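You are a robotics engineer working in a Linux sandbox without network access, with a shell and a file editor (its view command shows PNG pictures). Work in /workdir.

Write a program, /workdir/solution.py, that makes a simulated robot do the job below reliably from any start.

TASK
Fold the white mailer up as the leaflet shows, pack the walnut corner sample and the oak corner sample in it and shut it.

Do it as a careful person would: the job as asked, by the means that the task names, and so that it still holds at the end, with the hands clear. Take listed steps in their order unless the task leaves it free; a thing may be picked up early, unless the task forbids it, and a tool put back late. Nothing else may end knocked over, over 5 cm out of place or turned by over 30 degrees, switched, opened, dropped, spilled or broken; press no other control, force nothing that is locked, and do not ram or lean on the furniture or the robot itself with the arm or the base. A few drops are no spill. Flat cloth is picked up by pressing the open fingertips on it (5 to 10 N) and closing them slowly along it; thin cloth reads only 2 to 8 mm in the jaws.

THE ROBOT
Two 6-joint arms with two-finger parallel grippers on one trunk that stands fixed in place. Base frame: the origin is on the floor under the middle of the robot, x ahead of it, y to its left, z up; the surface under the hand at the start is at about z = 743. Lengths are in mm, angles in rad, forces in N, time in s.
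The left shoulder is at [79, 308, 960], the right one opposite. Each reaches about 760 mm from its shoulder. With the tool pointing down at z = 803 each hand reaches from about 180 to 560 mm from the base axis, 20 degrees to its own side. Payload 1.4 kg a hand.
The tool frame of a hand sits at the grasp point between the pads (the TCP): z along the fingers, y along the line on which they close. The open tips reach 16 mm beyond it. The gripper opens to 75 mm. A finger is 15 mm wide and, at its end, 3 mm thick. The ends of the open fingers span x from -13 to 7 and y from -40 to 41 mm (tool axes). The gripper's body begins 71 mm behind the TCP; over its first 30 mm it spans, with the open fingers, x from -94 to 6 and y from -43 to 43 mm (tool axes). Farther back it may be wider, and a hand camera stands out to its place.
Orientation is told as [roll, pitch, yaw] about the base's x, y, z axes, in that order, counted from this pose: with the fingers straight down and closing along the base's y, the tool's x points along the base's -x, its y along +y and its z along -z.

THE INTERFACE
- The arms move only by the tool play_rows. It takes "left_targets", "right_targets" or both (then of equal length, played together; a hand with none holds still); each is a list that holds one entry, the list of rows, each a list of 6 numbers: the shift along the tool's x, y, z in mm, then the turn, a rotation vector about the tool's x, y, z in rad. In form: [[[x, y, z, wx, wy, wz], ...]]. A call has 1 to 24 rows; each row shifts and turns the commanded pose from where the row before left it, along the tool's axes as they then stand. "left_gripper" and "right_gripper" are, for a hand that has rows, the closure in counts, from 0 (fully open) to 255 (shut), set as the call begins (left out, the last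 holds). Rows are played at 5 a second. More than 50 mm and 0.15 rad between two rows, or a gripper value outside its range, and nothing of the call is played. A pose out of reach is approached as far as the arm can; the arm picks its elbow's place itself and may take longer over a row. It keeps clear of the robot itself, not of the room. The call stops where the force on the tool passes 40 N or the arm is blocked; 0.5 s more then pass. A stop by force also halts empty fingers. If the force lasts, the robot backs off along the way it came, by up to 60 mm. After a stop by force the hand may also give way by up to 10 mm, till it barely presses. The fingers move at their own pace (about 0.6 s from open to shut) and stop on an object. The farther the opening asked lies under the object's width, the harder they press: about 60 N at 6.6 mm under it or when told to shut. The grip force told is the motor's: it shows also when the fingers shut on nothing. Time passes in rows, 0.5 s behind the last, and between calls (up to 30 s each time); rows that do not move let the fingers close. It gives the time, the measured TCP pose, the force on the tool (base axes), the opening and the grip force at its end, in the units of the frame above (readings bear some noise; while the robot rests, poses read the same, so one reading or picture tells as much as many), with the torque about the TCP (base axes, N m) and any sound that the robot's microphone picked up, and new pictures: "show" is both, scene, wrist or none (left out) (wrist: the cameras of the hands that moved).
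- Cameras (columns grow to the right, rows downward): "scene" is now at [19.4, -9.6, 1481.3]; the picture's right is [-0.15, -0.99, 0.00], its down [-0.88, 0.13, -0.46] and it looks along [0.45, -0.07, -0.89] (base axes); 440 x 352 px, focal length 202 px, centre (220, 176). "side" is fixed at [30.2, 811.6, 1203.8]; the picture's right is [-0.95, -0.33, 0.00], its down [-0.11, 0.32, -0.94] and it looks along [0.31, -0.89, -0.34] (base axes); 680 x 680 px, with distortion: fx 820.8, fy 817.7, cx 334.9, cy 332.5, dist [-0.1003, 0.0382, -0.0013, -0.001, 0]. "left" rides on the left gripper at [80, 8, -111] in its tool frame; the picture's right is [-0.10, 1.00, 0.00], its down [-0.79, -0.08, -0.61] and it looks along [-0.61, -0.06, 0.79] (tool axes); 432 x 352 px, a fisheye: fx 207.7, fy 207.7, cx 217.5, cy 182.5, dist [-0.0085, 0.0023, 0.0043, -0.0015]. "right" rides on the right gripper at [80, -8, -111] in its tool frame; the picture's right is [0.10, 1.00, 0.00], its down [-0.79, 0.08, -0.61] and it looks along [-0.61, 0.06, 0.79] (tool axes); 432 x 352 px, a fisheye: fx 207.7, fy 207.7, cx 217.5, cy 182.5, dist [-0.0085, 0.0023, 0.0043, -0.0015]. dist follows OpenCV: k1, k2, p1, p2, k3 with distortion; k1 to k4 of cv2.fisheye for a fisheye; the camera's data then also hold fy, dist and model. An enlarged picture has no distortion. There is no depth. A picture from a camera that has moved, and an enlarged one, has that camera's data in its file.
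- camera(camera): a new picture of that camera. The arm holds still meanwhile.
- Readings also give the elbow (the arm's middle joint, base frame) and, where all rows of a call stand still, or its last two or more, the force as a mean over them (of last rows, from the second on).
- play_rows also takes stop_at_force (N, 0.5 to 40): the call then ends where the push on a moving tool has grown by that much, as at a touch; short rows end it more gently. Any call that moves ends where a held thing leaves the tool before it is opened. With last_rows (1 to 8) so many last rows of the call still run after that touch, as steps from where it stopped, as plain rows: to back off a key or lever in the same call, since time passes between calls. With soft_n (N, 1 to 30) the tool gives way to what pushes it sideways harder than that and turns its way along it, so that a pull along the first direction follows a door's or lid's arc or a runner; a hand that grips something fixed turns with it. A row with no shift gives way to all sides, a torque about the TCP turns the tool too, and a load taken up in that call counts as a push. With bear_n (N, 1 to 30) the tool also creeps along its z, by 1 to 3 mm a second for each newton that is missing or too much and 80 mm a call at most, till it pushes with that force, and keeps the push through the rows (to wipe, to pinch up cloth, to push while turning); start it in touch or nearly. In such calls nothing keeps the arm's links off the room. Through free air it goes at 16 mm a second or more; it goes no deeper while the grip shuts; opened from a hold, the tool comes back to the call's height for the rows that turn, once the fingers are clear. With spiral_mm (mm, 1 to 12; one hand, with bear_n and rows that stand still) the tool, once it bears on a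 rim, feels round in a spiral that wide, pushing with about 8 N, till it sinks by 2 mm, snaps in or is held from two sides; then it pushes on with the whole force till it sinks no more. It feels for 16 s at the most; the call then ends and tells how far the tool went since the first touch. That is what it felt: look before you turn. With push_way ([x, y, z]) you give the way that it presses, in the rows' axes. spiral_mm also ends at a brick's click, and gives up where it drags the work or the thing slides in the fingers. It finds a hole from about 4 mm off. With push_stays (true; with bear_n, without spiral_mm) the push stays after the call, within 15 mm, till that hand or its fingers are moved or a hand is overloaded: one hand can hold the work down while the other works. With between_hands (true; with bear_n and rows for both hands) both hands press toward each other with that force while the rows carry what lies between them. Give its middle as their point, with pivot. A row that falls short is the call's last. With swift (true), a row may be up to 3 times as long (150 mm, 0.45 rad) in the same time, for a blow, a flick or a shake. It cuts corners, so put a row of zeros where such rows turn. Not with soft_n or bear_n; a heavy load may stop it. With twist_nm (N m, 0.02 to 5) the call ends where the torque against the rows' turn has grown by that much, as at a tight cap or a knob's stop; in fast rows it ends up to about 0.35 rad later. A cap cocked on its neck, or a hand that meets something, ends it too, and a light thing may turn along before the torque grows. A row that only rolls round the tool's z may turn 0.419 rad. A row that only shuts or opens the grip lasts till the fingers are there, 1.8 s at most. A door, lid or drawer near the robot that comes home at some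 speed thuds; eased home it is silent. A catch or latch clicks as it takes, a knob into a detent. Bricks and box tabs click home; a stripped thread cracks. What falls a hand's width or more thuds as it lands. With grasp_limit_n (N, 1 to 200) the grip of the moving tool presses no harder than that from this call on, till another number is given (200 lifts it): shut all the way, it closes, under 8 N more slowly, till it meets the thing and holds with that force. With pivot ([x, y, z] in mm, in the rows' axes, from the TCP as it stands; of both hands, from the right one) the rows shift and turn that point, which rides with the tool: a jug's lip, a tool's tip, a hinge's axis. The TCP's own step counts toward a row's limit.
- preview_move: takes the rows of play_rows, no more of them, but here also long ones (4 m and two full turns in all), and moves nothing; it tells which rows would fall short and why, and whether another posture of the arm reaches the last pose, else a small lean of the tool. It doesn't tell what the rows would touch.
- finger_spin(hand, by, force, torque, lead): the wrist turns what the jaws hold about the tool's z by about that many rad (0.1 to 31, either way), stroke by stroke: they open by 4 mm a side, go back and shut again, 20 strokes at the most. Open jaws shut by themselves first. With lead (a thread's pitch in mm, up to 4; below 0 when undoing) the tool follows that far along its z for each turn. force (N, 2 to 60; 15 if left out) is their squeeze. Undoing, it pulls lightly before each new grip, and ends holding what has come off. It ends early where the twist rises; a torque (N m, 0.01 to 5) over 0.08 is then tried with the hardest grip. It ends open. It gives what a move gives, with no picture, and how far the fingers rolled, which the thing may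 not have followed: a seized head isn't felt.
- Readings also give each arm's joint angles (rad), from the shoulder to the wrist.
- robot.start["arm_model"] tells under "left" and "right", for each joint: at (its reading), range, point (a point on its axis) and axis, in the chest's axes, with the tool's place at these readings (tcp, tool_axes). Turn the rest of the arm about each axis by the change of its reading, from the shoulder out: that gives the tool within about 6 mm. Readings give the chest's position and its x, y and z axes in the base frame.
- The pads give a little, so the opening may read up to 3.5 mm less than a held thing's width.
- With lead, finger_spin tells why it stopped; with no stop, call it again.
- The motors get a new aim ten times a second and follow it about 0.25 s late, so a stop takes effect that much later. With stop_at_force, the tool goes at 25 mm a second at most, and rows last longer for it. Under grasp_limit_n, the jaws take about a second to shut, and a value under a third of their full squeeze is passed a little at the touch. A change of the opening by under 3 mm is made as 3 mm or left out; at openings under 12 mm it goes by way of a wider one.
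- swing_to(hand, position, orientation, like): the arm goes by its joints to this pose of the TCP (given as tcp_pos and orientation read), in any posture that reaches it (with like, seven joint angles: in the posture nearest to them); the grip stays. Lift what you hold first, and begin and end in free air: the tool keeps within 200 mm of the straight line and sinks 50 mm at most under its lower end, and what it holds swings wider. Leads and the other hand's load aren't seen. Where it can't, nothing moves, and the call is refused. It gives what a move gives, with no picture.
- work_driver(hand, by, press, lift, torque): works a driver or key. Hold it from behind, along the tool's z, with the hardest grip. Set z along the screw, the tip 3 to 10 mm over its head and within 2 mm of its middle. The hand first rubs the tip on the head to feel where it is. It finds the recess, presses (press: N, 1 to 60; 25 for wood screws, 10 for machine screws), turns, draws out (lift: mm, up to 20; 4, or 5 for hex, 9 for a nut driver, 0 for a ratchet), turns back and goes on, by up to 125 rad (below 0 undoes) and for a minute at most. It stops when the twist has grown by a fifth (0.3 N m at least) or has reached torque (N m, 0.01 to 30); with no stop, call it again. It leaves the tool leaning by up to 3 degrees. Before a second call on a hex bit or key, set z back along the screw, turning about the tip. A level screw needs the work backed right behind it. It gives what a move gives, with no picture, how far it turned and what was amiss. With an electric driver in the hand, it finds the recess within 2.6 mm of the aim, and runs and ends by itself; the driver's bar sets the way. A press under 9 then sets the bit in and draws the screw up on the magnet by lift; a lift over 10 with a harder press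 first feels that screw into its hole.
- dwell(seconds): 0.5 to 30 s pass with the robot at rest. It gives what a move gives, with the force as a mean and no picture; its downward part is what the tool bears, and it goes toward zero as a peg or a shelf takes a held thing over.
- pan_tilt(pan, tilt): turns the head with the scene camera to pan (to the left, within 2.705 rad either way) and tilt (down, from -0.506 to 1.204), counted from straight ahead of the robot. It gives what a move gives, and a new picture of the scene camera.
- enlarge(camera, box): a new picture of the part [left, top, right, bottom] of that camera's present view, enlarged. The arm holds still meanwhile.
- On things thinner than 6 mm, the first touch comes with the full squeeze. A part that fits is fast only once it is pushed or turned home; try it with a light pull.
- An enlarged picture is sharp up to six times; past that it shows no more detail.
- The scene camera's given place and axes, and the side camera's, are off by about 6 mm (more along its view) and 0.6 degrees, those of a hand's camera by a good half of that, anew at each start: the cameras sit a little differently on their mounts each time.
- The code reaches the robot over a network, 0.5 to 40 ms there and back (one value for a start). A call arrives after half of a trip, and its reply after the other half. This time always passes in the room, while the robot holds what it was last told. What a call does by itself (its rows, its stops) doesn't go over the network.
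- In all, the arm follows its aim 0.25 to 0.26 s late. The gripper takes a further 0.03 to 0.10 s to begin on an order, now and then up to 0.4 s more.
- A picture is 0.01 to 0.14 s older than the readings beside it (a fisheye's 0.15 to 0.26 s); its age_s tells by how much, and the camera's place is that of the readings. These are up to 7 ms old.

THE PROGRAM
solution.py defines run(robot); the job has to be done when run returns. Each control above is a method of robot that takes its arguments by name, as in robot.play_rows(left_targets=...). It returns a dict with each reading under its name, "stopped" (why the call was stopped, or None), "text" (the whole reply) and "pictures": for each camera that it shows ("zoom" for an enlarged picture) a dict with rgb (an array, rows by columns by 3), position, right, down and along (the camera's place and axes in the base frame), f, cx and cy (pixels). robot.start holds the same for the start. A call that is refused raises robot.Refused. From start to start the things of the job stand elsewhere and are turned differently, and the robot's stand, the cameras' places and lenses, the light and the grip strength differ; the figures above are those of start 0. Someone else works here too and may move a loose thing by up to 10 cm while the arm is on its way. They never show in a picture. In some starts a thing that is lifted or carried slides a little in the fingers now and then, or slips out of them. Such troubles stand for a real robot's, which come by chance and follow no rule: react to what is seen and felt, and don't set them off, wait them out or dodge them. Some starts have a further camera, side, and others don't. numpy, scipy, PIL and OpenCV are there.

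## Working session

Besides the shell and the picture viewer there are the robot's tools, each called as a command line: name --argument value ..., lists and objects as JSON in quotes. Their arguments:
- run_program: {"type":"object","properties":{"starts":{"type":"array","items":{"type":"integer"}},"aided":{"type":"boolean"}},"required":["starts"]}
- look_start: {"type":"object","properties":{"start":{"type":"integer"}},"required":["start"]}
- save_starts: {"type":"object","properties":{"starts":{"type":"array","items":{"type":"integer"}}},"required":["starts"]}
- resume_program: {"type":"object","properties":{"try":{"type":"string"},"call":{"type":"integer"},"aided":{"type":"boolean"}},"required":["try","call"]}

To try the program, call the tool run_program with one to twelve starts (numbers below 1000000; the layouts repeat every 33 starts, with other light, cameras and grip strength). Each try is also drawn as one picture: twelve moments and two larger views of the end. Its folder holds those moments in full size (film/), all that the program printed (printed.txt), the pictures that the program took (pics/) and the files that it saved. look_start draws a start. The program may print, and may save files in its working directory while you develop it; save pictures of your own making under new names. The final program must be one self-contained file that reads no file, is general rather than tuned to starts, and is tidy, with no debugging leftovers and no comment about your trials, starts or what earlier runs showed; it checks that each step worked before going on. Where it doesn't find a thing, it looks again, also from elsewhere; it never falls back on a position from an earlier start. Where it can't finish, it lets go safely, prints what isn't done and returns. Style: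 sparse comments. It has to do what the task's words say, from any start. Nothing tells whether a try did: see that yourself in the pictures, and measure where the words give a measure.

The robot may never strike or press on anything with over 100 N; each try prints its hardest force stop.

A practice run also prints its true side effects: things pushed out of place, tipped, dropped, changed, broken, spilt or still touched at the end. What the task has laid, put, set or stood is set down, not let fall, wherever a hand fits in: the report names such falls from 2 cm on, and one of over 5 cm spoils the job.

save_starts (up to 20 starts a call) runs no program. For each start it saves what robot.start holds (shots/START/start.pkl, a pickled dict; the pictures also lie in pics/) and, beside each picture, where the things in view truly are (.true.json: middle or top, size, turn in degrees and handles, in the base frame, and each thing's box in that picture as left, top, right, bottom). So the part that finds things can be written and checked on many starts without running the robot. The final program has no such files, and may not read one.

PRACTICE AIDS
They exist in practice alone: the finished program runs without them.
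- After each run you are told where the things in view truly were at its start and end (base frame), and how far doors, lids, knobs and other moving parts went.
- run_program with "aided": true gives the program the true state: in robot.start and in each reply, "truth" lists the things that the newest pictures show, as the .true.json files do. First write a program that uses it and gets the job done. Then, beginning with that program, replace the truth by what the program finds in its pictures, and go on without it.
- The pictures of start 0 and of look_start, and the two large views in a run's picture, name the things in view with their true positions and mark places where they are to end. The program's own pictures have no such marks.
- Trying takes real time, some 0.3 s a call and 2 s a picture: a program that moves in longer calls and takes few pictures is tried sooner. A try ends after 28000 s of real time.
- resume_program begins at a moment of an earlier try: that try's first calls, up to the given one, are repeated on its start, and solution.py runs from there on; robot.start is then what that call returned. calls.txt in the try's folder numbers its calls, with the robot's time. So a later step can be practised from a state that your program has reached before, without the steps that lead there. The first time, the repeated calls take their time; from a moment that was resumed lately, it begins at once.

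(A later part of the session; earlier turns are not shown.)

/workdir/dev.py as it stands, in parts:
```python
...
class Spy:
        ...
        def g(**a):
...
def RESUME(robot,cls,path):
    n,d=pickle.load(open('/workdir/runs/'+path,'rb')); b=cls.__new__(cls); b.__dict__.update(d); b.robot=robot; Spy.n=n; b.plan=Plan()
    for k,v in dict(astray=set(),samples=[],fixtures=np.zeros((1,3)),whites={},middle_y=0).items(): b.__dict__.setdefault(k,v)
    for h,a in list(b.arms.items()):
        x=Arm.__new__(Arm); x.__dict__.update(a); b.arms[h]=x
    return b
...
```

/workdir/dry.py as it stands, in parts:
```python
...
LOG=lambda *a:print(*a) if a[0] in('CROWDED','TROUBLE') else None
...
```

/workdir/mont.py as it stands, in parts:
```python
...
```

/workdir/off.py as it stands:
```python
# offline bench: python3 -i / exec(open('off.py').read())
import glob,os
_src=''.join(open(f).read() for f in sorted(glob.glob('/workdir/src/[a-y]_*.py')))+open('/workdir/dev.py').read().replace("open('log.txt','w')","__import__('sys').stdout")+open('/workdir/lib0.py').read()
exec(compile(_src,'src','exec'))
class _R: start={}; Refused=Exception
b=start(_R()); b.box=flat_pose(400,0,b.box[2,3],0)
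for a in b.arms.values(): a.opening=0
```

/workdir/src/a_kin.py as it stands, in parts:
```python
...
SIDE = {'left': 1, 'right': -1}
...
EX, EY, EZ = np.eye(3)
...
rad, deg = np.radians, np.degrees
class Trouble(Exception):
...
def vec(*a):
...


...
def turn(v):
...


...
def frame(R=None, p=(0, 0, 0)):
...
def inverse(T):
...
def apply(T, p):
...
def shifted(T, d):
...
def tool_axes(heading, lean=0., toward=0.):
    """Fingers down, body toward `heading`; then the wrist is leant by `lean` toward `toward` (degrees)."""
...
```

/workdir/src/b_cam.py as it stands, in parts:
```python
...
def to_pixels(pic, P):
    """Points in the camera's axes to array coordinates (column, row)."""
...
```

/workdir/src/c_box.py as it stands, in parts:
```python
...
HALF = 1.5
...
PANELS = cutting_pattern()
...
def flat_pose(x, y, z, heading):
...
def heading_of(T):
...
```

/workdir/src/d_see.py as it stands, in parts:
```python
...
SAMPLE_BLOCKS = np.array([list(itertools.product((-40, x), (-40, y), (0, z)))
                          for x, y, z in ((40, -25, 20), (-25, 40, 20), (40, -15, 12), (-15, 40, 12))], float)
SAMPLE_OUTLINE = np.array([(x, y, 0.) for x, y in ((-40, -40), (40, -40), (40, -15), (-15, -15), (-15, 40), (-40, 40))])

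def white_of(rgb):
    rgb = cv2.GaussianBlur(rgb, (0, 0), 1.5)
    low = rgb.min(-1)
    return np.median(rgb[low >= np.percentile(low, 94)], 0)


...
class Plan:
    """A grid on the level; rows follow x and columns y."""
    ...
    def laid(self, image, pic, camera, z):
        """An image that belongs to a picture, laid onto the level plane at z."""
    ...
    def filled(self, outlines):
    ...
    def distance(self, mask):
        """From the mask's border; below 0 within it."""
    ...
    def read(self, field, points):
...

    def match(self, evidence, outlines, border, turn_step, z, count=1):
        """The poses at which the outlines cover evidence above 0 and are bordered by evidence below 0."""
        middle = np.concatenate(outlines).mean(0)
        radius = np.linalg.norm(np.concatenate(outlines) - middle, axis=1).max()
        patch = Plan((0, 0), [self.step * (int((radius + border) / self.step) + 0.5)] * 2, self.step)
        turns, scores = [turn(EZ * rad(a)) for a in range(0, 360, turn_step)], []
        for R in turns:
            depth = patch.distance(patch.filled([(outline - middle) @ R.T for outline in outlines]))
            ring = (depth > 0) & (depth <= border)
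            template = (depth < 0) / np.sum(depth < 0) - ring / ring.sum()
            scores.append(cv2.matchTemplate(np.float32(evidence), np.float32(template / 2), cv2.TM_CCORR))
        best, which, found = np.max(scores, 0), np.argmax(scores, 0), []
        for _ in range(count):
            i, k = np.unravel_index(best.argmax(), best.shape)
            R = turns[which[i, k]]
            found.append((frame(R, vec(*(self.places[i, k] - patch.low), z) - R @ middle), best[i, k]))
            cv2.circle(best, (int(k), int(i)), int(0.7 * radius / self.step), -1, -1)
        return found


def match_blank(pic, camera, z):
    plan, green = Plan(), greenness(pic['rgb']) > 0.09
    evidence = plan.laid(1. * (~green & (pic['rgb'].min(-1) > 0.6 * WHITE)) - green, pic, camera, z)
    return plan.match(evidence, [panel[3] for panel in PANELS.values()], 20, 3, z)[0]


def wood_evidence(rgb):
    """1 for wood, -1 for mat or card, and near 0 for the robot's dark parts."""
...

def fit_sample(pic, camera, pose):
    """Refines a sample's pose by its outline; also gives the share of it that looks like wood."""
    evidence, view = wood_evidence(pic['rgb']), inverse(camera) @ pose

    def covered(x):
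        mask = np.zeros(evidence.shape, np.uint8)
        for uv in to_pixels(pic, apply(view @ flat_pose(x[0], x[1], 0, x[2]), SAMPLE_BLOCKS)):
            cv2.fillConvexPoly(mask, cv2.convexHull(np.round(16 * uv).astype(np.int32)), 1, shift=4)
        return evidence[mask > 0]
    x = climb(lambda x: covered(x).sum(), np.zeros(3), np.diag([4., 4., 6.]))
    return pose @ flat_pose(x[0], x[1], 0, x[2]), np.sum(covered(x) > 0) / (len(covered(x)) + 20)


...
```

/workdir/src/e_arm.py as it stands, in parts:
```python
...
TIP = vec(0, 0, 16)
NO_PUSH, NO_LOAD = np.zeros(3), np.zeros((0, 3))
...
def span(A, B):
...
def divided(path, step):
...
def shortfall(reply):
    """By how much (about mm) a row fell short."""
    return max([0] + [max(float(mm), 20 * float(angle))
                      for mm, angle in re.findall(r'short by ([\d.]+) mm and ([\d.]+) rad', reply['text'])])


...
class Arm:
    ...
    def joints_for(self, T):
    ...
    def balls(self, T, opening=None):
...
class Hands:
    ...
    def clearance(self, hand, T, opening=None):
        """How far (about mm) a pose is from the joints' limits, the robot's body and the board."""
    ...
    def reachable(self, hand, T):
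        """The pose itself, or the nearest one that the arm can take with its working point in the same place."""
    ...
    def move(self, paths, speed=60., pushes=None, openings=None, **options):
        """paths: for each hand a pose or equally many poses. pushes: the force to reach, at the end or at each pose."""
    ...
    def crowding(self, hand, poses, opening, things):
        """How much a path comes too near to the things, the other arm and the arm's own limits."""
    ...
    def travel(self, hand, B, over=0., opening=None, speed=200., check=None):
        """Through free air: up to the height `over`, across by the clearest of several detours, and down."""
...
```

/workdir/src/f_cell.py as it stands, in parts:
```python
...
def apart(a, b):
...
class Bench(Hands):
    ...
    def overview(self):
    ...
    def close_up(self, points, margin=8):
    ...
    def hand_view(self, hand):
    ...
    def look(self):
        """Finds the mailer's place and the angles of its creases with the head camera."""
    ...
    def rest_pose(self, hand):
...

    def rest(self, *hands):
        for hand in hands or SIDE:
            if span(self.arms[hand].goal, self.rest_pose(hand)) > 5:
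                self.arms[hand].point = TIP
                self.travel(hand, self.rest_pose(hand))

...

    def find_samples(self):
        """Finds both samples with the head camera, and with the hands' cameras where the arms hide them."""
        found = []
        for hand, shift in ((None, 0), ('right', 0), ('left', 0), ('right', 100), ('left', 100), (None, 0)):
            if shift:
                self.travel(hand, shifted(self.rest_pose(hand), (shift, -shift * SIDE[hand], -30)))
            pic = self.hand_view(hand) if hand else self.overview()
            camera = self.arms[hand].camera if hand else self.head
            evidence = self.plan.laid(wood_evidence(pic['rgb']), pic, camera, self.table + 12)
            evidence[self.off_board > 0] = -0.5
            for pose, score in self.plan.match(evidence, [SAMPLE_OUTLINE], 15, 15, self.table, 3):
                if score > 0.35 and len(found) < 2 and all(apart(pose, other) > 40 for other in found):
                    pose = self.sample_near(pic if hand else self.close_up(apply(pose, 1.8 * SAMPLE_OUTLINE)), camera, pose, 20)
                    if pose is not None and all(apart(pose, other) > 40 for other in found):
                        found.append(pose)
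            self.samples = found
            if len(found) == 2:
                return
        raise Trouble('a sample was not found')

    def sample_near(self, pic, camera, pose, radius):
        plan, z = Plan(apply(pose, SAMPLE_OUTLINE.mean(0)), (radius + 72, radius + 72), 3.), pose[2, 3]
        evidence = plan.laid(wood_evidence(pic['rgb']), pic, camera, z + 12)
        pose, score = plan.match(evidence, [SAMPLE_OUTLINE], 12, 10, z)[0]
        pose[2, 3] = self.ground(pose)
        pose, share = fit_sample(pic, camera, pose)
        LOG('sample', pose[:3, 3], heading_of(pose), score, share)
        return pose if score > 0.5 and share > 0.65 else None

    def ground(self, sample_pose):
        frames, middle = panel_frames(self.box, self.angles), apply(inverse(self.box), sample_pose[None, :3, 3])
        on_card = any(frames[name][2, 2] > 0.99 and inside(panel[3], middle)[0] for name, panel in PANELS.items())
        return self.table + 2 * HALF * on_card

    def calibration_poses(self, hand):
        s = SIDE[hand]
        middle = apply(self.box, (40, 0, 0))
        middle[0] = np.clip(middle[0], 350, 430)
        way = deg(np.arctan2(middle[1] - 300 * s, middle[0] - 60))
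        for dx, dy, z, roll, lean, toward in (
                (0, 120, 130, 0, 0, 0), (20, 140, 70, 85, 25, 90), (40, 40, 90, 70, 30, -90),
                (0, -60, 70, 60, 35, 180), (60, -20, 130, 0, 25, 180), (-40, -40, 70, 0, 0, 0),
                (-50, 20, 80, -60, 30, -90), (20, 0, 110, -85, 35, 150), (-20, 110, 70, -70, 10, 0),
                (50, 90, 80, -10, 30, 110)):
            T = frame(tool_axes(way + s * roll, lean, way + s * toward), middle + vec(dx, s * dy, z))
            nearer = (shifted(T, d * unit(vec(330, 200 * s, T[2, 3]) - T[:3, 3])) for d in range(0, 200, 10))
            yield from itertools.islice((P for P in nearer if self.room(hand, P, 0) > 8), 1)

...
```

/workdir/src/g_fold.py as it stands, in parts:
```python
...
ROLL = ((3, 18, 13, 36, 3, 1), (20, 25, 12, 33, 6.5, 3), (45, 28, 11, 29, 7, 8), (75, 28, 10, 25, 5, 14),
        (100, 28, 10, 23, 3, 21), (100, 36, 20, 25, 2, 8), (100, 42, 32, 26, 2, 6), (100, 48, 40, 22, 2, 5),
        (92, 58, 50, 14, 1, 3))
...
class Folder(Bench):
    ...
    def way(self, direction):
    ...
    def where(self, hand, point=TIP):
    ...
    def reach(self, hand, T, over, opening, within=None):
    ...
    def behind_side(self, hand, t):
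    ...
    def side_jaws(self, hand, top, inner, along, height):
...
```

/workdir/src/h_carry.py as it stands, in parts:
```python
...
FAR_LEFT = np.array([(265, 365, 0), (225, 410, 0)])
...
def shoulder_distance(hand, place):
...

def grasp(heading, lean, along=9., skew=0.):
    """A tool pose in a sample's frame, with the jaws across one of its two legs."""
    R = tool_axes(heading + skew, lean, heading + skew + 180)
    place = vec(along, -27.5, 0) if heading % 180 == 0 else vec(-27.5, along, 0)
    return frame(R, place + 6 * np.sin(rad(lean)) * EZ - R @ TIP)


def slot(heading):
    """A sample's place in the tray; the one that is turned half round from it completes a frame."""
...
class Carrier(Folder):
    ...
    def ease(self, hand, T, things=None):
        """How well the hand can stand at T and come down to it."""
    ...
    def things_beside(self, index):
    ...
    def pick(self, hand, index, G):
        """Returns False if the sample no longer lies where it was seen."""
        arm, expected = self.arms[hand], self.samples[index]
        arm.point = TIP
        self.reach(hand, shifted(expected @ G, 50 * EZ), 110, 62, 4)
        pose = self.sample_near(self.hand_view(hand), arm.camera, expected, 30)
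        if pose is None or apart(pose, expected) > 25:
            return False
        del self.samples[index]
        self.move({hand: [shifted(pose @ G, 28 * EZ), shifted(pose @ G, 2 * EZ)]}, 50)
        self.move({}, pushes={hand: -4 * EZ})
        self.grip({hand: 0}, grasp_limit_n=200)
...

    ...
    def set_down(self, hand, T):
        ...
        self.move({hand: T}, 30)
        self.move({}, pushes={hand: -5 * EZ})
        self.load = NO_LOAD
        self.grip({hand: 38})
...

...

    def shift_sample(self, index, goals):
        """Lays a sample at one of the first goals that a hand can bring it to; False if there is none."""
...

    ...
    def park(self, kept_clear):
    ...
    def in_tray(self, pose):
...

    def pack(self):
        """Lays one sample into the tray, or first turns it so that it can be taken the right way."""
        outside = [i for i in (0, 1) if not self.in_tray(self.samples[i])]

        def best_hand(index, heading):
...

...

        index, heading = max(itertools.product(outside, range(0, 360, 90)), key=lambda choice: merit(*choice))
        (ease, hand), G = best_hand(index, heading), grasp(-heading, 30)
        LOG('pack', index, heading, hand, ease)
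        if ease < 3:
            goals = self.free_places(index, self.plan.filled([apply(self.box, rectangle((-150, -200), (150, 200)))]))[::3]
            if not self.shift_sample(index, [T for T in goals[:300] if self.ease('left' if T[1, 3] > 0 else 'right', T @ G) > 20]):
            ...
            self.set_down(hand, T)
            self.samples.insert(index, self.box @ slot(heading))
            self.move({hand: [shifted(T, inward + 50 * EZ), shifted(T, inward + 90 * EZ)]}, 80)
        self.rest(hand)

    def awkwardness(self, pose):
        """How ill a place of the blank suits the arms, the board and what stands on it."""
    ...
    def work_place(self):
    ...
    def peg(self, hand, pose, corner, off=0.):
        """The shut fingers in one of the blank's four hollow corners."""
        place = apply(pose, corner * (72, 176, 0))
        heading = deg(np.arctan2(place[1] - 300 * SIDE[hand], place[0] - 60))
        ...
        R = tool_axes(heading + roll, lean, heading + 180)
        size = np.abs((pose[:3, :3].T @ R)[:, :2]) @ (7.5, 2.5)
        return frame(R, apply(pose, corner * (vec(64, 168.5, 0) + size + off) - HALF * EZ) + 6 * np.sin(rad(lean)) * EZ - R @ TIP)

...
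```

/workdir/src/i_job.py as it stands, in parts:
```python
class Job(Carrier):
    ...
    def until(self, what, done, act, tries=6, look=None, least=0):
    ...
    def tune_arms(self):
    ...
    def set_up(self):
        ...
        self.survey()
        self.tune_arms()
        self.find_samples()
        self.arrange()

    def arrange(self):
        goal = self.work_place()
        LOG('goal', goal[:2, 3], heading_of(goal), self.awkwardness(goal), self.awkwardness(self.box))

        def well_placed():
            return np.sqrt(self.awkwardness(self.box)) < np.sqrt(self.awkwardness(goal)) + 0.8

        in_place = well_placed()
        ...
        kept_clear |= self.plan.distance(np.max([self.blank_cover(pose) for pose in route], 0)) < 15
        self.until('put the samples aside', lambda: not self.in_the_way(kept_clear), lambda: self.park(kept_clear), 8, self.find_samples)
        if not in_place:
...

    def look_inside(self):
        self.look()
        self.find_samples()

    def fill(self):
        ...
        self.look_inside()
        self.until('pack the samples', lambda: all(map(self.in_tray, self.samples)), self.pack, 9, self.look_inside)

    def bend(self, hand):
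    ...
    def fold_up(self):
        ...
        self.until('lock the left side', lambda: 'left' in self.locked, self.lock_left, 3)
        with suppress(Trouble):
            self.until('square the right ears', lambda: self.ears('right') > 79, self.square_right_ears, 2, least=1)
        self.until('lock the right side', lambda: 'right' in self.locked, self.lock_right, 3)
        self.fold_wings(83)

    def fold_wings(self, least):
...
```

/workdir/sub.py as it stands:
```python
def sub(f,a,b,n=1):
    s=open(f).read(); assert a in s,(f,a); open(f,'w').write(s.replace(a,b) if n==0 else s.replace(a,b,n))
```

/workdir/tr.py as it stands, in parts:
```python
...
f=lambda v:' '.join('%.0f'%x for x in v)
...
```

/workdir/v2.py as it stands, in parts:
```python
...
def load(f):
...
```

```bash
cd /workdir && cat > p1.py <<'EOF'
from sub import sub
sub('src/d_see.py','''    """Refines a sample's pose by its outline; also gives the share of it that looks like wood."""
    evidence, view = wood_evidence(pic['rgb']), inverse(camera) @ pose

    def covered(x):
        mask = np.zeros(evidence.shape, np.uint8)
        for uv in to_pixels(pic, apply(view @ flat_pose(x[0], x[1], 0, x[2]), SAMPLE_BLOCKS)):''','''    """Refines a sample's pose by its outline; also gives the share and the pixels of it that look like wood."""
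    evidence, view = wood_evidence(pic['rgb']), inverse(camera) @ pose

    def covered(x):
        mask = np.zeros(evidence.shape, np.uint8)
        for uv in to_pixels(pic, apply(view @ flat_pose(x[0], x[1], 0, x[2]) @ stance, SAMPLE_BLOCKS)):''')
sub('src/d_see.py','def fit_sample(pic, camera, pose):','def fit_sample(pic, camera, pose, stance=np.eye(4)):')
sub('src/d_see.py','''    return pose @ flat_pose(x[0], x[1], 0, x[2]), np.sum(covered(x) > 0) / (len(covered(x)) + 20)''','''    wood = covered(x)
    return pose @ flat_pose(x[0], x[1], 0, x[2]) @ stance, np.sum(wood > 0) / (len(wood) + 20), wood.sum()''')
sub('src/d_see.py','''

def white_of(rgb):''','''ON_EDGE = frame(turn(EX * np.pi / 2), (11, 9, 40))


def white_of(rgb):''')
s=open('src/f_cell.py').read()
a=s.index('    def find_samples(self):'); z=s.index('    def ground(self')
s=s[:a]+'''    def find_samples(self):
        """Finds both samples with the head camera, and with the hands' cameras where the arms hide them."""
        views = ((None, 0), ('right', 0), ('left', 0), ('right', 100), ('left', 100), (None, 0))
        found = self.samples = []
        for locate, (hand, ahead) in itertools.product((self.lying_near, self.standing_near), views):
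            if hand:
                self.rest(hand, ahead=ahead)
            pic = self.hand_view(hand) if hand else self.overview()
            camera = self.arms[hand].camera if hand else self.head
            evidence = self.plan.laid(wood_evidence(pic['rgb']), pic, camera, self.table + 12)
            evidence[self.off_board > 0] = -0.5
            tried = []
            for _ in range(3):
                known = self.plan.filled([apply(pose, SAMPLE_OUTLINE) for pose in found + tried])
                pose, score = self.plan.match(np.where(self.plan.distance(known) < 8, -1, evidence), [SAMPLE_OUTLINE], 15, 15, self.table)
                if score < 0.33:
                    break
                tried.append(pose)
                pose = locate(pic if hand else self.close_up(apply(pose, 1.8 * SAMPLE_OUTLINE)), camera, pose)
                if pose is not None and all(apart(pose, other) > 40 for other in found):
                    found.append(pose)
                if len(found) == 2:
                    return
        raise Trouble('a sample was not found')

    def wood_near(self, pic, camera, pose, radius):
        plan = Plan(apply(pose, SAMPLE_OUTLINE.mean(0)), (radius, radius), 3.)
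        return plan, plan.laid(wood_evidence(pic['rgb']), pic, camera, pose[2, 3] + 12)

    def lying_near(self, pic, camera, pose, radius=20):
        plan, evidence = self.wood_near(pic, camera, pose, radius + 72)
        pose, score = plan.match(evidence, [SAMPLE_OUTLINE], 12, 10, 0)
        pose, share, _ = fit_sample(pic, camera, shifted(pose, self.ground(pose) * EZ))
        LOG('sample', pose[:3, 3], heading_of(pose), score, share)
        return pose if score > 0.5 and share > 0.65 else None

    def standing_near(self, pic, camera, pose):
        """A sample that slipped out of the jaws may have landed on its edge."""
        plan, evidence = self.wood_near(pic, camera, pose, 60)
        weights = 1e-6 + (evidence > 0) * (self.plan.read(self.off_board, plan.places) < 0)
        ray = vec(*np.average(plan.places.reshape(-1, 2), 0, weights.ravel()), self.table + 12) - camera[:3, 3]
        x, y, _ = camera[:3, 3] + ray * (1 + 16 / ray[2])
        fits = [fit_sample(pic, camera, flat_pose(x, y, self.ground(pose), heading), ON_EDGE) for heading in range(0, 360, 30)]
        pose, share, _ = max(fits, key=lambda fit: fit[2])
        LOG('standing', pose[:3, 3], heading_of(pose), share, _)
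        return pose if share > 0.8 else None

'''+s[z:]
open('src/f_cell.py','w').write(s)
sub('src/f_cell.py','''    def rest(self, *hands):
        for hand in hands or SIDE:
            if span(self.arms[hand].goal, self.rest_pose(hand)) > 5:
                self.arms[hand].point = TIP
                self.travel(hand, self.rest_pose(hand))''','''    def rest(self, *hands, ahead=0):
        for hand in hands or SIDE:
            T = shifted(self.rest_pose(hand), ahead * vec(1, -SIDE[hand], -0.3))
            if span(self.arms[hand].goal, T) > 5:
                self.arms[hand].point = TIP
                self.travel(hand, T)''')
sub('src/d_see.py','''    def match(self, evidence, outlines, border, turn_step, z, count=1):
        """The poses at which''','''    def match(self, evidence, outlines, border, turn_step, z):
        """The pose at which''')
s=open('src/d_see.py').read()
a=s.index('        best, which, found = np.max(scores, 0)'); z=s.index('def match_blank')
s=s[:a]+'''        n, i, k = np.unravel_index(np.argmax(scores), np.shape(scores))
        return frame(turns[n], vec(*(self.places[i, k] - patch.low), z) - turns[n] @ middle), scores[n][i, k]


'''+s[z:]
s=s.replace("for panel in PANELS.values()], 20, 3, z)[0]","for panel in PANELS.values()], 20, 3, z)")
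open('src/d_see.py','w').write(s)
sub('src/h_carry.py','self.sample_near(self.hand_view','self.lying_near(self.hand_view')
sub('src/h_carry.py','self.move({}, pushes={hand: -5 * EZ})\n        self.load = NO_LOAD','self.move({}, pushes={hand: -3 * EZ})\n        self.load = NO_LOAD')
sub('src/e_arm.py','20 * float(angle)','10 * float(angle)')
sub('src/h_carry.py','''def grasp(heading''','''def pointing_down(hand, place):
    """Tool axes in which the hand reaches a place easily."""
    heading = deg(np.arctan2(place[1] - 300 * SIDE[hand], place[0] - 60))
    roll = np.interp(place[0], (230, 310), (1, 0)) * (np.copysign(90, heading) - heading)
    return tool_axes(heading + roll, np.interp(shoulder_distance(hand, place), (420, 640), (0, 38)), heading + 180)


def grasp(heading''')
s=open('src/h_carry.py').read()
a=s.index("        place = apply(pose, corner * (72, 176, 0))"); z=s.index('        size = np.abs((pose')
s=s[:a]+"        R = pointing_down(hand, apply(pose, corner * (72, 176, 0)))\n"+s[z:]
s=s.replace("- HALF * EZ) + 6 * np.sin(rad(lean)) * EZ - R @ TIP)","- HALF * EZ) + 6 * np.hypot(*R[:2, 2]) * EZ - R @ TIP)")
open('src/h_carry.py','w').write(s)
sub('src/h_carry.py','''    def shift_sample(self''','''    def topple(self, index):
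        """Tips a sample that stands on its edge over to the roomier side."""
        pose, things, options = self.samples[index], self.things_beside(index), []
        for hand, side in itertools.product(SIDE, (-1, 1)):
            R = pointing_down(hand, pose[:3, 3])
            path = [frame(R, apply(pose, (-27, 16, 9 + side * depth)) - R @ TIP) for depth in (-32, 28)]
            landing = apply(pose, [(40, -30, 9 + 35 * side), (-40, -30, 9 + 90 * side), (-15, -30, 9 + 90 * side)])
            room = min(15, things.query(landing)[0].min(), -self.plan.read(self.off_board, landing).max())
            options.append((min(self.ease(hand, T, things) for T in path) + room - 2 * side, hand, path))
        _, hand, path = max(options, key=lambda option: option[0])
        LOG('topple', hand, _, path[0][:3, 3], path[1][:3, 3])
        self.arms[hand].point = TIP
        self.reach(hand, path[0], 115, 0, 3)
        self.move({hand: path[1]}, 25)
        self.move({hand: shifted(path[1], 50 * EZ)}, 80)
        self.rest(hand)

    def shift_sample(self''')
EOF
python3 p1.py; grep -n "sample_near\|\.match(\|fit_sample" src/*.py lib0.py dry.py t4.py | cut -c1-160; sed -n '/def reach/,/def press/p' src/g_fold.py | head -30; cat t4.py | head -40; cat runs/117_start17/pics/790_right.json | head -c 600
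```

```text
src/d_see.py:80:    return plan.match(evidence, [panel[3] for panel in PANELS.values()], 20, 3, z)
src/d_see.py:104:def fit_sample(pic, camera, pose, stance=np.eye(4)):
src/f_cell.py:216:                pose, score = self.plan.match(np.where(self.plan.distance(known) < 8, -1, evidence), [SAMPLE_OUTLINE], 15, 15, self.table)
src/f_cell.py:233:        pose, score = plan.match(evidence, [SAMPLE_OUTLINE], 12, 10, 0)
src/f_cell.py:234:        pose, share, _ = fit_sample(pic, camera, shifted(pose, self.ground(pose) * EZ))
src/f_cell.py:244:        fits = [fit_sample(pic, camera, flat_pose(x, y, self.ground(pose), heading), ON_EDGE) for heading in range(0, 360, 30)]
t4.py:12:Job.sample_near=lambda s,p,c,pose,r:pose; Arm.camera=None
    def reach(self, hand, T, over, opening, within=None):
        self.travel(hand, T, self.table + over - 16, opening, check=self.check_place)
        if within:
            self.settle(hand, within=within)

    def stroke(self, hand, pose, force, steps, speed=50., **options):
        return self.move({hand: [pose(t) for t in steps]}, speed, {hand: self.way([force(t) for t in steps])}, **options)

    def press(self, hand, place, R, over, force=20.):
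    def reach_under_lid(self):
        t = self.angles['back']
        self.arms['left'].point = vec(6, 0, 16)
        self.reach('left', self.pin(t, 190, 8), 0, 0, 3)
        self.move({'left': [self.pin(t, 84, 8), self.pin(t)]}, 60)

    def push_back(self, end):
        begin = self.angles['back']

        def force(t):
            return vec(-np.sin(rad(t)), 0, np.cos(rad(t))) * np.interp(t - begin, (0, 30), (1, 2.4))
        self.stroke('left', self.pin, force, np.linspace(begin, end, 10)[1:])
        SEE(self, 'left', 'back peak')

    def loosen_back(self):
        self.push_back(88)
        self.move({'left': [self.pin(t) for t in (70, 55, 42)]}, 80, {'left': NO_PUSH})
        self.lift_off('right')

    def fold_back(self):
        self.push_back(146)
import os,sys,copy,multiprocessing as mp,io,time
os.environ['OMP_NUM_THREADS']='1'
exec(open('off.py').read())
from PIL import Image
DRY=True; cv2.setNumThreads(0)
rows=pickle.load(open('lay.pkl','rb'))
def _send(s,poses,openings=None,**k):
    for h,P in poses.items(): a=s.arms[h]; a.command=P[-1]; a.joints=a.links=a.aim.copy()
    for h,o in (openings or {}).items(): s.arms[h].opening=o if o!=35 else 60
    return {'left_grasp_force':0,'right_grasp_force':0,'text':'','stopped':None}
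Hands.send=_send; Hands.settle=Job.check_hold=Job.find_samples=Job.find_blank=Job.tune_arms=Job.hand_view=lambda *a,**k:None
Job.sample_near=lambda s,p,c,pose,r:pose; Arm.camera=None
def one(k):
    global LOG
    out=[]; LOG=lambda *a:out.append(' '.join(str(np.round(x).astype(int) if isinstance(x,(np.ndarray,float,np.floating)) else x) for x in a)) if a[0] not in('STAGE','picked','slid') else None
    st=pickle.load(open(f'shots/{k}/start.pkl','rb')); T=rows[k]
    class Rb: start=st; camera=lambda s,camera:st
    c=Job(Rb()); m=T['white mailer']; c.box=flat_pose(*m['centre'],m['yaw']+90); c.table=m['centre'][2]-1.5; b0=c.box
    P=lambda t:flat_pose(*t['centre'][:2],c.table,t['yaw']+90)
    B=P(T['packing work board']) if 'packing work board' in T else c.box@flat_pose(115,-100,-1.5,0) if k!=21 else flat_pose(600,200,c.table,35)
    # synthetic overview with the arms at rest
    c.middle_y=c.box[1,3]; c.rest(); pic=dict(c.overview()); pic.update(right=(0,-1,0),down=(-np.sin(1.05),0,-np.cos(1.05)),along=(np.cos(1.05),0,-np.sin(1.05))); c.scene=pic; im=np.zeros((352,440,3),'f')+(120,90,60); V=inverse(c.head)
    def poly(p,col): cv2.fillPoly(im,[np.int32(16*to_pixels(pic,apply(V,p)))],col,shift=4)
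    poly(apply(B,rectangle((-262,-522),(262,522))),(58,88,72)); poly(apply(B,[(72,-95,0),(72,-515,0),(207,-515,265),(207,-95,265)]),(170,170,170))
    for p in PANELS.values(): poly(apply(c.box,p[3]),(200,200,200))
    pic['rgb']=np.float32(im); c.survey()
    c.samples=[flat_pose(*T[n+' corner sample']['centre'][:2],c.table,T[n+' corner sample']['yaw']) for n in('walnut','oak')]; s0=list(c.samples); t=time.time()
    try:
        c.arrange(); s1=list(c.samples)
        c.angles.update({n:90 for n in c.angles if n not in('lid','tuck')}); c.fill()
    except Trouble as e: out.append('FAIL '+str(e)); s1=list(c.samples)
    im=np.full(c.plan.shape+(3,),255,'uint8'); im[c.off_board<0]=(190,230,190); im[c.off_stand<0]=(120,120,255)
    im[c.plan.filled([apply(c.box,z) for z in LOW_ZONES])>0]//=np.uint8([1,1,2]); im[c.blank_cover(c.box)>0]=170; im[np.abs(c.plan.distance(c.blank_cover(b0))+2)<4]=0
    im[c.plan.filled([apply(s,SAMPLE_OUTLINE) for s in s0])>0]=(255,160,160); im[c.plan.filled([apply(s,SAMPLE_OUTLINE) for s in s1])>0]=(200,0,0)
    im=im[::-1,::-1][35:-25,50:-30].copy(); cv2.putText(im,str(k),(2,14),0,.5,(0,0,0))
    return f'{k} {time.time()-t:.0f}s '+'; '.join(out).replace('left','L').replace('right','R'),im
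K=eval(sys.argv[1])
with mp.Pool() as pool: res=pool.map(one,K,1)
for r in res: print(re.sub(r' +',' ',r[0])[:420])
ims=[r[1] for r in res]; ims+=[0*ims[0]]*(-len(ims)%6)
{"position": [161.9, -478.5, 1090.1], "right": [0.4035, 0.915, 0.0105], "down": [0.6065, -0.276, 0.7457], "along": [0.6852, -0.2945, -0.6662], "f": 207.7, "cx": 217.5, "cy": 182.5, "fy": 207.7, "dist": [-0.0085, 0.0023, 0.0043, -0.0015], "model": "fisheye", "age_s": 0.208}
```

```bash
cd /workdir && sed -i 's/Job.sample_near/Job.lying_near/' t4.py && cat > p1.py <<'EOF'
from sub import sub
sub('src/i_job.py','''        self.tune_arms()
        self.find_samples()
        self.arrange()
''','''        self.tune_arms()
        self.look_at_samples()
        self.arrange()

    def look_at_samples(self):
        def standing():
            return [i for i, pose in enumerate(self.samples) if pose[2, 2] < 0.5]

        self.find_samples()
        self.until('lay a sample flat', lambda: not standing(), lambda: self.topple(standing()[0]), 3, self.find_samples)
''')
sub('src/i_job.py','lambda: self.park(kept_clear), 8, self.find_samples)','lambda: self.park(kept_clear), 8, self.look_at_samples)')
sub('src/i_job.py','''        self.look()
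        self.find_samples()
''','''        self.look()
        self.look_at_samples()
''')
sub('src/i_job.py','''        self.until('pack the samples', lambda: all(map(self.in_tray, self.samples)), self.pack, 9, self.look_inside)
''','''        with suppress(Trouble):
            self.until('pack the samples', lambda: all(map(self.in_slot, self.samples)), self.pack, 9, self.look_inside)
        if sum(map(self.in_tray, self.samples)) < 2:
            raise Trouble('could not pack the samples')
''')
sub('src/h_carry.py','''    def pack(self):
        """Lays one sample into the tray, or first turns it so that it can be taken the right way."""
        outside = [i for i in (0, 1) if not self.in_tray(self.samples[i])]
''','''    def in_slot(self, pose):
        return any(apart(pose, self.box @ slot(heading)) < 24 for heading in range(0, 360, 90)) and self.in_tray(pose)

    def pack(self):
        """Lays one sample into the tray, or first puts it where it can be taken the right way."""
        outside = [i for i in (0, 1) if not self.in_slot(self.samples[i])]
        fallen_in = [i for i in outside if self.in_tray(self.samples[i])]
''')
sub('src/h_carry.py','itertools.product(outside, range(0, 360, 90))','itertools.product(fallen_in or outside, range(0, 360, 90))')
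sub('src/h_carry.py','        if ease < 3:\n','        if ease < 3 or fallen_in:\n')
sub('src/f_cell.py','''        s = SIDE[hand]
        middle = apply(self.box, (40, 0, 0))''','''        s, things = SIDE[hand], cKDTree(self.fixtures)
        middle = apply(self.box, (40, 0, 0))''')
sub('src/f_cell.py','''            yield from itertools.islice((P for P in nearer if self.room(hand, P, 0) > 8), 1)''','''            free = (P for P in nearer if self.room(hand, P, 0) > 8 and not self.crowding(hand, [P], 0, things))
            yield from itertools.islice(free, 1)''')
EOF
python3 p1.py; cat > t.py <<'EOF'
exec(open('off.py').read())
for d in sorted(glob.glob('runs/1[01]*_start*')):
    fs=sorted(glob.glob(d+'/ck_[0-9]*.pkl'),key=lambda f:int(f.split('_')[-1][:-4]))
    if not fs: continue
    c=RESUME(_R(),Job,fs[-1][5:])
    if len(c.samples)==2 and any(map(c.in_tray,c.samples)): print(d,[round(min(apart(p,c.box@slot(h)) for h in range(0,360,90))) for p in c.samples])
c=RESUME(_R(),Job,'117_start17/ck_213.pkl'); c.load=NO_LOAD; print(c.box[:3,3],heading_of(c.box),c.awkwardness(c.box))
for h in SIDE: print([P[:3,3].round() for P in c.calibration_poses(h)])
EOF
python3 t.py; grep -E "CROWD|STOPPED|TROUBLE|goal|blank|BACK" runs/117_start17/log.txt | cut -c1-170; cat runs/117_start17/*.txt | grep -i -E "side effect|touch|leaflet" | head
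```

```text
runs/108_start6 [15, 17]
runs/108_start7 [12, 12]
runs/108_start8 [8, 11]
runs/109_start4 [21, 12]
runs/110_start10 [8, 8]
runs/111_start13 [13, 8]
runs/111_start9 [28, 13]
runs/114_start12 [9, 8]
runs/116_start9 [29, 14]
runs/117_start11 [13, 10]
runs/117_start14 [15, 11]
runs/117_start16 [17, 17]
runs/117_start9 [13, 7]
[354.5 -98.2 741.6] -5.165467067543098 5.635788273941978
[array([394.,  18., 872.]), array([414.,  38., 812.]), array([423., -34., 832.]), array([ 394., -162.,  812.]), array([ 447., -103.,  872.]), array([349., -72., 812.]), array([344., -72., 822.]), array([ 414., -102.,  852.]), array([374.,   8., 812.]), array([440.,  -3., 822.])]
[array([ 394., -222.,  872.]), array([ 378., -224.,  812.]), array([ 434., -142.,  832.]), array([394., -42., 812.]), array([454., -82., 872.]), array([354., -62., 812.]), array([ 344., -122.,  822.]), array([ 414., -102.,  852.]), array([ 374., -212.,  812.]), array([ 444., -192.,  822.])]
[10] blank [ 306.5 -114.9  742.1] -8.01 0.83 258
[55] goal [ 355. -100.] -5.0 5.52 63.7
[144] blank [370.5 -95.8 741.4] -2.3 0.83 278
[170] blank [354.4 -98.4 741.6] -5.15 0.81 294
[193] CROWDED right 1239.46 ['arrange', 'tune_arms', 'calibrate']
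[461] STOPPED stopped in row 3 (left hand): the held thing left the tool; the comman [0.5, 0.2, 1.3] [-0.3, -0.3, 1.6]
[525] STOPPED stopped in row 3 (right hand): the arm was blocked (forearm on somethi [-0.8, -0.4, 5.4] [0.6, -4.4, -1.9]
[525] TROUBLE a move was cut short ['lock_right:2114', 'straddle_side:1483', 'move:875', '_spy_send:2361', 'send:840']
[529] STOPPED stopped in row 4 (right hand): the arm was blocked; the commanded pose [-1.0, -0.8, -0.5] [0.3, -6.2, -0.9]
[559] STOPPED stopped in row 6 (right hand): the held thing left the tool; the comma [-0.4, 1.0, 4.9] [-0.5, -0.2, 0.1]
[660] STOPPED stopped in row 3 (left hand): the held thing left the tool; the comman [-0.5, -0.5, 0.6] [0.2, -0.4, 3.1]
[724] STOPPED stopped in row 7 (right hand): the held thing left the tool; the comma [0.3, -0.9, 0.4] [-0.6, 0.6, 0.1]
[724] TROUBLE a move was cut short ['pack:1822', 'travel:935', 'move:875', '_spy_send:2361', 'send:840']
```

```bash
cd /workdir && cat > p1.py <<'EOF'
from sub import sub
sub('src/h_carry.py','''        return any(apart(pose, self.box @ slot(heading)) < 24 for heading in range(0, 360, 90)) and self.in_tray(pose)''','''        return self.in_tray(pose) and any(apart(pose, self.box @ slot(heading)) < 45 for heading in self.slots_filled)''')
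sub('src/h_carry.py','''            self.samples.insert(index, self.box @ slot(heading))
''','''            self.samples.insert(index, self.box @ slot(heading))
            self.slots_filled.append(heading)
''')
sub('src/f_cell.py','''        self.samples = []
        self.middle_y''','''        self.samples, self.slots_filled = [], []
        self.middle_y''')
sub('dev.py','samples=[],','samples=[],slots_filled=[],')
EOF
python3 p1.py; cat > t.py <<'EOF'
exec(open('off.py').read())
for d in sorted(glob.glob('runs/1[01]*_start*')):
    fs=sorted(glob.glob(d+'/ck_[0-9]*.pkl'),key=lambda f:int(f.split('_')[-1][:-4]))
    if not fs: continue
    c=RESUME(_R(),Job,fs[-1][5:])
    if len(c.samples)==2 and any(map(c.in_tray,c.samples)):
        o=[]
        for p in c.samples:
            h=min(range(0,360,90),key=lambda h:apart(p,c.box@slot(h))); D=inverse(c.box)@p
            o.append((h,*(D[:2,3]-slot(h)[:2,3]).round().astype(int).tolist(),round(heading_of(inverse(slot(h))@D))))
        print(d,o)
EOF
python3 t.py; sed -n '/def side_pose/,/def roll_side/p' src/g_fold.py; python3 tr.py 117_17 520 526 r | tail -12
```

```text
runs/108_start6 [(0, 12, -2, 3), (180, 14, -7, 3)]
runs/108_start7 [(0, 8, 1, 5), (180, 7, -4, 7)]
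runs/108_start8 [(0, 2, -5, 4), (180, 9, -2, 3)]
runs/109_start4 [(270, -9, 4, 11), (90, -3, 0, 10)]
runs/110_start10 [(0, -1, -3, 5), (180, 1, -6, 3)]
runs/111_start13 [(0, 4, -12, 0), (180, 4, -6, 1)]
runs/111_start9 [(0, 7, -24, 3), (180, 6, -6, 9)]
runs/114_start12 [(0, -1, -4, 5), (180, -4, -2, 3)]
runs/116_start9 [(0, 7, -25, 4), (180, 6, -7, 9)]
runs/117_start11 [(270, -4, -7, 4), (90, -2, -6, 5)]
runs/117_start14 [(270, -7, -2, 8), (90, 3, 0, 8)]
runs/117_start16 [(0, -4, -10, 7), (180, -8, -6, 7)]
runs/117_start9 [(0, -1, -12, -1), (180, 2, -6, -1)]
    def side_pose(self, hand, y, z, lean, point=TIP):
        s = SIDE[hand]
        return self.at((-18, s * y, z), across(s * EY, lean, np.interp(lean, (20, 50, 75), (20, 16, 8)), -s), point)

    def behind_side(self, hand, t):
        radius, a = np.interp(t, (0, 15, 80), (88, 50, 54)), rad(t)
        return self.side_pose(hand, WALL_Y + radius * np.cos(a) + 3 * np.sin(a),
                              max(4, radius * np.sin(a) - 6 * np.cos(a)), np.interp(t, (10, 40), (62, 78)))

    def raise_side(self, hand, begin):
        def force(t):
            return vec(0, -SIDE[hand] * 2.5, 1.5 * np.cos(rad(t))) * min(1, (t - begin) / 15)
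        self.stroke(hand, lambda t: self.behind_side(hand, t), force, np.linspace(begin, 90, 7), 35)
        SEE(self, hand, 'raised', (0, 100 * SIDE[hand], 50))

    def side_jaws(self, hand, top, inner, along, height):
        s, angles = SIDE[hand], {hand + ' outer': 90, hand + ' top': top, hand + ' inner': inner}
        tips = self.spot(hand + ' inner', (0, s * (INNER_Y + along), -HALF), angles), vec(0, s * (WALL_Y + HALF), height)
        span, middle = tips[0] - tips[1], np.mean(tips, 0)
        return self.side_pose(hand, s * middle[1], middle[2], deg(np.arctan2(span[2], -s * span[1]))), np.linalg.norm(span)

    def straddle_side(self, hand):
        T, opening = self.side_jaws(hand, *ROLL[0][:4])
        self.move({hand: shifted(T, self.way(12 * SIDE[hand] * EY))}, 40, {hand: NO_PUSH})
        self.grip({hand: opening})

    def roll_side(self, hand, rows=ROLL):
box [ 360. -109.] -7
520 r lift_side/reach/settle aim -18 -255 5 | is -15 -257 5 | F -1 3 6 | op 0
523 r raise_side/stroke aim -18 -111 54 | is -22 -111 48 | F 1 -6 -6 | op 0
```

```bash
cd /workdir && cat > t.py <<'EOF'
exec(open('off.py').read())
DRY=True
for r in ['117_start17/ck_505.pkl','109_start4/','117_start16/','117_start9/']:
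    if r.endswith('/'): r=sorted(glob.glob('runs/'+r+'ck_[0-9]*.pkl'),key=lambda f:abs(int(f.split('_')[-1][:-4])-480))[0][5:]
    c=RESUME(_R(),Job,r); c.load=NO_LOAD; things=cKDTree(c.fixtures); a=c.arms['right']; z=c.box[2,3]; B=c.box; g=c.work_place()
    print(r,'box',B[:2,3],round(heading_of(B)),'goal',g[:2,3],heading_of(g))
    for P in [B,g]+([flat_pose(360,-109,z,-7)]+[flat_pose(x,y,z,h) for x,y,h in [(355,-80,-5),(355,-60,-5),(350,-80,-5),(355,-80,-8),(355,-80,-2)]] if '17' in r[4:] else []):
        c.box=P
        T=c.side_jaws('right',*ROLL[0][:4])[0]
        paths={'raise':[c.behind_side('right',t) for t in np.linspace(0,90,7)],'strad':divided([c.behind_side('right',90),shifted(T,c.way(-12*EY))],10),'roll':[c.side_jaws('right',*w[:4])[0] for w in ROLL]}
        o=[]
        for k,p in paths.items():
            d=np.array([things.query(b_[:,:3])[0]-b_[:,3] for b_ in (a.balls(c.reachable('right',T),0) for T in p)]); i,j=np.unravel_index(d.argmin(),d.shape); o.append(f'{k} {d.min():.0f} ball{j} at {a.balls(p[i],0)[j,:3].round()}')
        borne = apply(P, [(-75, 110, 0), (-75, -110, 0), (-25, 262, 0), (-25, -262, 0), (-110, 55, 0),(300, 80, 0), (300, -80, 0)])
        print('  ',P[:2,3],round(heading_of(P)),f'awk {c.awkwardness(P):.0f}',c.plan.read(c.off_board,borne).max().round(),c.plan.read(c.off_fence, apply(P, FAR_LEFT)).min().round(),*o)
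EOF
python3 t.py
```

```text
117_start17/ck_505.pkl box [ 359.9 -108.8] -7 goal [ 355. -100.] -5.0
   [ 359.9 -108.8] -7 awk 6 -19.0 60.0 raise 55 ball13 at [ 358. -461.  787.] strad 56 ball13 at [ 367. -424.  797.] roll 54 ball13 at [ 367. -415.  788.]
   [ 355. -100.] -5 awk 6 -23.0 42.0 raise 47 ball13 at [ 368. -452.  786.] strad 50 ball13 at [ 374. -414.  795.] roll 48 ball13 at [ 373. -406.  785.]
   [ 360. -109.] -7 awk 6 -18.0 59.0 raise 53 ball13 at [ 361. -461.  787.] strad 54 ball13 at [ 369. -424.  796.] roll 52 ball13 at [ 368. -415.  786.]
   [355. -80.] -5 awk 5 -25.0 22.0 raise 45 ball13 at [ 371. -426.  781.] strad 49 ball13 at [ 377. -398.  793.] roll 51 ball13 at [ 385. -386.  810.]
   [355. -60.] -5 awk 5 -28.0 5.0 raise 47 ball13 at [ 378. -405.  793.] strad 58 ball13 at [ 385. -376.  824.] roll 72 ball13 at [ 382. -361.  844.]
   [350. -80.] -5 awk 5 -30.0 23.0 raise 51 ball13 at [ 366. -426.  780.] strad 53 ball13 at [ 371. -398.  791.] roll 55 ball13 at [ 379. -386.  808.]
   [355. -80.] -8 awk 7 -29.0 35.0 raise 60 ball13 at [ 357. -426.  787.] strad 65 ball13 at [ 367. -399.  810.] roll 75 ball13 at [ 369. -384.  833.]
   [355. -80.] -2 awk 22 -23.0 13.0 raise 33 ball13 at [ 389. -430.  790.] strad 37 ball13 at [ 386. -396.  782.] roll 35 ball13 at [ 394. -384.  792.]
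109_start4/ck_477.pkl box [361.4  -8.8] -5 goal [357.5   0. ] -3.0000000000000004
[477] RELAXED right [-3.  4. -4.] ['<module>', '<genexpr>']
   [361.4  -8.8] -5 awk 6 -11.0 36.0 raise 60 ball13 at [ 369. -385.  842.] strad 91 ball13 at [ 365. -315.  875.] roll 105 ball13 at [ 376. -293.  888.]
   [357.5   0. ] -3 awk 4 -4.0 45.0 raise 62 ball13 at [ 381. -376.  842.] strad 103 ball13 at [ 382. -300.  876.] roll 108 ball13 at [ 385. -284.  887.]
117_start16/ck_472.pkl box [392.8  57.3] 3 goal [382.5  55. ] 6.125
   [392.8  57.3] 3 awk 9 13.0 123.0 raise 106 ball6 at [ 454. -158.  788.] strad 106 ball6 at [ 455. -164.  782.] roll 103 ball6 at [ 454. -152.  782.]
   [382.5  55. ] 6 awk 1 -1.0 105.0 raise 105 ball6 at [ 456. -157.  788.] strad 104 ball6 at [ 457. -163.  782.] roll 102 ball6 at [ 455. -151.  782.]
117_start9/ck_484.pkl box [417.2 -20. ] -2 goal [410. -25.] -1.25
   [417.2 -20. ] -2 awk 3 -7.0 66.0 raise 66 ball13 at [ 447. -395.  838.] strad 109 ball13 at [ 448. -328.  862.] roll 124 ball13 at [ 443. -314.  867.]
   [410. -25.] -1 awk 2 2.0 78.0 raise 60 ball13 at [ 460. -363.  816.] strad 101 ball13 at [ 451. -334.  855.] roll 117 ball13 at [ 445. -320.  863.]
```

```bash
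cd /workdir && cat > t.py <<'EOF'
exec(open('off.py').read())
DRY=True
rows=pickle.load(open('lay.pkl','rb'))
print({k:(t['centre'],t.get('size'),t.get('yaw'),t.get('tilt')) for k,t in rows[17].items() if 'leaf' in k or 'board' in k})
c=RESUME(_R(),Job,'117_start17/ck_524.pkl'); c.load=NO_LOAD; a=c.arms['right']
F=c.fixtures; k=(F[:,2]<c.table+5)&(F[:,0]<560)&(F[:,1]<0); print(F[k][::8])
print(a.balls(a.pose)[9:].round()); print(a.joints, a.aim, a.lag*1000)
T=c.side_jaws('right',*ROLL[0][:4])[0]
for P in divided([a.goal,shifted(T,c.way(-12*EY))],10): P=c.reachable('right',P); print(a.joints_for(P)[0]*57.3,a.balls(P)[13:16,:3].round().ravel(),c.clearance('right',P))
print([p[:2,3] for p in c.samples])
EOF
python3 t.py; grep -n "^52[3-9]\|^ *52[3-9]" runs/117_start17/calls.txt | cut -c1-200; grep "^\[52[3-9]" runs/117_start17/log.txt | cut -c1-260; ls runs/117_start17/film; ls runs/117_start17/pics | awk -F_ '$1>555 && $1<580' | tr '\n' ' '
```

```text
{'packing work board': ([415.0, -232.0, 744.0], [1060.0, 540.0, 9.0], -98.0, 0)}
[[ 407.7 -821.5  740.6]
 [ 526.5 -838.2  740.6]
 [ 451.7 -375.9  740.6]
 [ 440.5 -455.1  740.6]
 [ 429.4 -534.3  740.6]
 [ 418.3 -613.6  740.6]
 [ 407.1 -692.8  740.6]]
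[[ 332. -355.  823.   34.]
 [ 320. -398.  834.   38.]
 [ 252. -329.  819.    8.]
 [ 206. -317.  818.   20.]
 [ 371. -417.  815.   38.]
 [ 343. -407.  904.   38.]
 [ 324. -401.  950.   38.]
 [ 305. -394.  997.   38.]
 [ 287. -388. 1043.   38.]
 [ 268. -381. 1089.   38.]
 [ 249. -374. 1136.   38.]]
[-0.4  0.8  2.1  0.6  1.3 -0.3] [-0.4  0.8  2.1  0.7  1.4 -0.4] [ 11.8 -16.7  -8.1  27.2  59.4  -2. ]
[-22.4  52.  115.2  49.3  80.1 -31.3] [ 367. -424.  797.  357. -420.  891.  338. -413.  937.] [21.4 22.4 19.3]
[-23.5  56.2 110.9  61.1  81.7 -42.6] [ 358. -427.  782.  366. -431.  876.  347. -423.  922.] [16.  21.8  4. ]
[array([ 301. , -560.5]), array([ 176., -561.])]
523:523 878.9 s play_rows
524:524 878.9 s enlarge
525:525 881.3 s play_rows
526:526 882.4 s play_rows
527:527 884.0 s play_rows
528:528 885.1 s play_rows
529:529 886.4 s play_rows
[524] look (0,0,-0) q86 Rbe=86
[525] STOPPED stopped in row 3 (right hand): the arm was blocked (forearm on somethi [-0.8, -0.4, 5.4] [0.6, -4.4, -1.9]
[525] TEXT the right forearm leant on something, up to 12 N
[525] TROUBLE a move was cut short ['lock_right:2114', 'straddle_side:1483', 'move:875', '_spy_send:2361', 'send:840']
[526] TEXT the right forearm leant on something, up to 7 N
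[527] TEXT the right forearm leant on something, up to 7 N
[528] TEXT the right forearm leant on something, up to 6 N
[529] STOPPED stopped in row 4 (right hand): the arm was blocked; the commanded pose [-1.0, -0.8, -0.5] [0.3, -6.2, -0.9]
[529] TEXT the right forearm leant on something, up to 15 N
00_0s.png
01_36s.png
02_98s.png
03_142s.png
04_216s.png
05_292s.png
06_457s.png
07_570s.png
08_706s.png
09_869s.png
10_1125s.png
11_1196s.png
556_zoom.json 556_zoom.png 558_zoom.json 558_zoom.png 573_zoom.json 573_zoom.png 576_zoom.json 576_zoom.png 
```

```bash
cd /workdir && python3 mont.py m.png 3 1.3 runs/117_start17/film/09_869s.png runs/117_start17/pics/{556_zoom,558_zoom}.png; cat > t.py <<'EOF'
import pickle,glob,json
for k in (17,4,27):
  seen={}
  for f in glob.glob(f'shots/{k}/pics/*.true.json')+glob.glob(f'shots/{k}/*.true.json'):
    d=json.load(open(f)); d=d if isinstance(d,list) else d.get('things',d)
    for t in d: seen[t['name']]=t
  print(k,[(n,t['centre'],t.get('size'),t.get('yaw'),t.get('tilt')) for n,t in seen.items() if 'mailer' not in n and 'sample' not in n or 'leaf' in n])
EOF
python3 t.py
```

```text
17 [('packing work board', [415.0, -232.0, 744.0], [1060.0, 540.0, 9.0], -98.0, 0)]
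4 [('packing work board', [432.0, -205.0, 754.0], [1060.0, 540.0, 9.0], -107.0, 0), ('shirt mount', [521.0, 585.0, 757.0], [252.0, 292.0, 16.0], -104.0, 0), ('mailer leaflet', [503.0, -546.0, 891.0], [420.0, 193.0, 265.0], -107.0, 0)]
27 [('packing work board', [408.0, -158.0, 746.0], [1060.0, 540.0, 9.0], -101.0, 0), ('mailer leaflet', [515.0, -490.0, 883.0], [420.0, 193.0, 265.0], -101.0, 0)]
```

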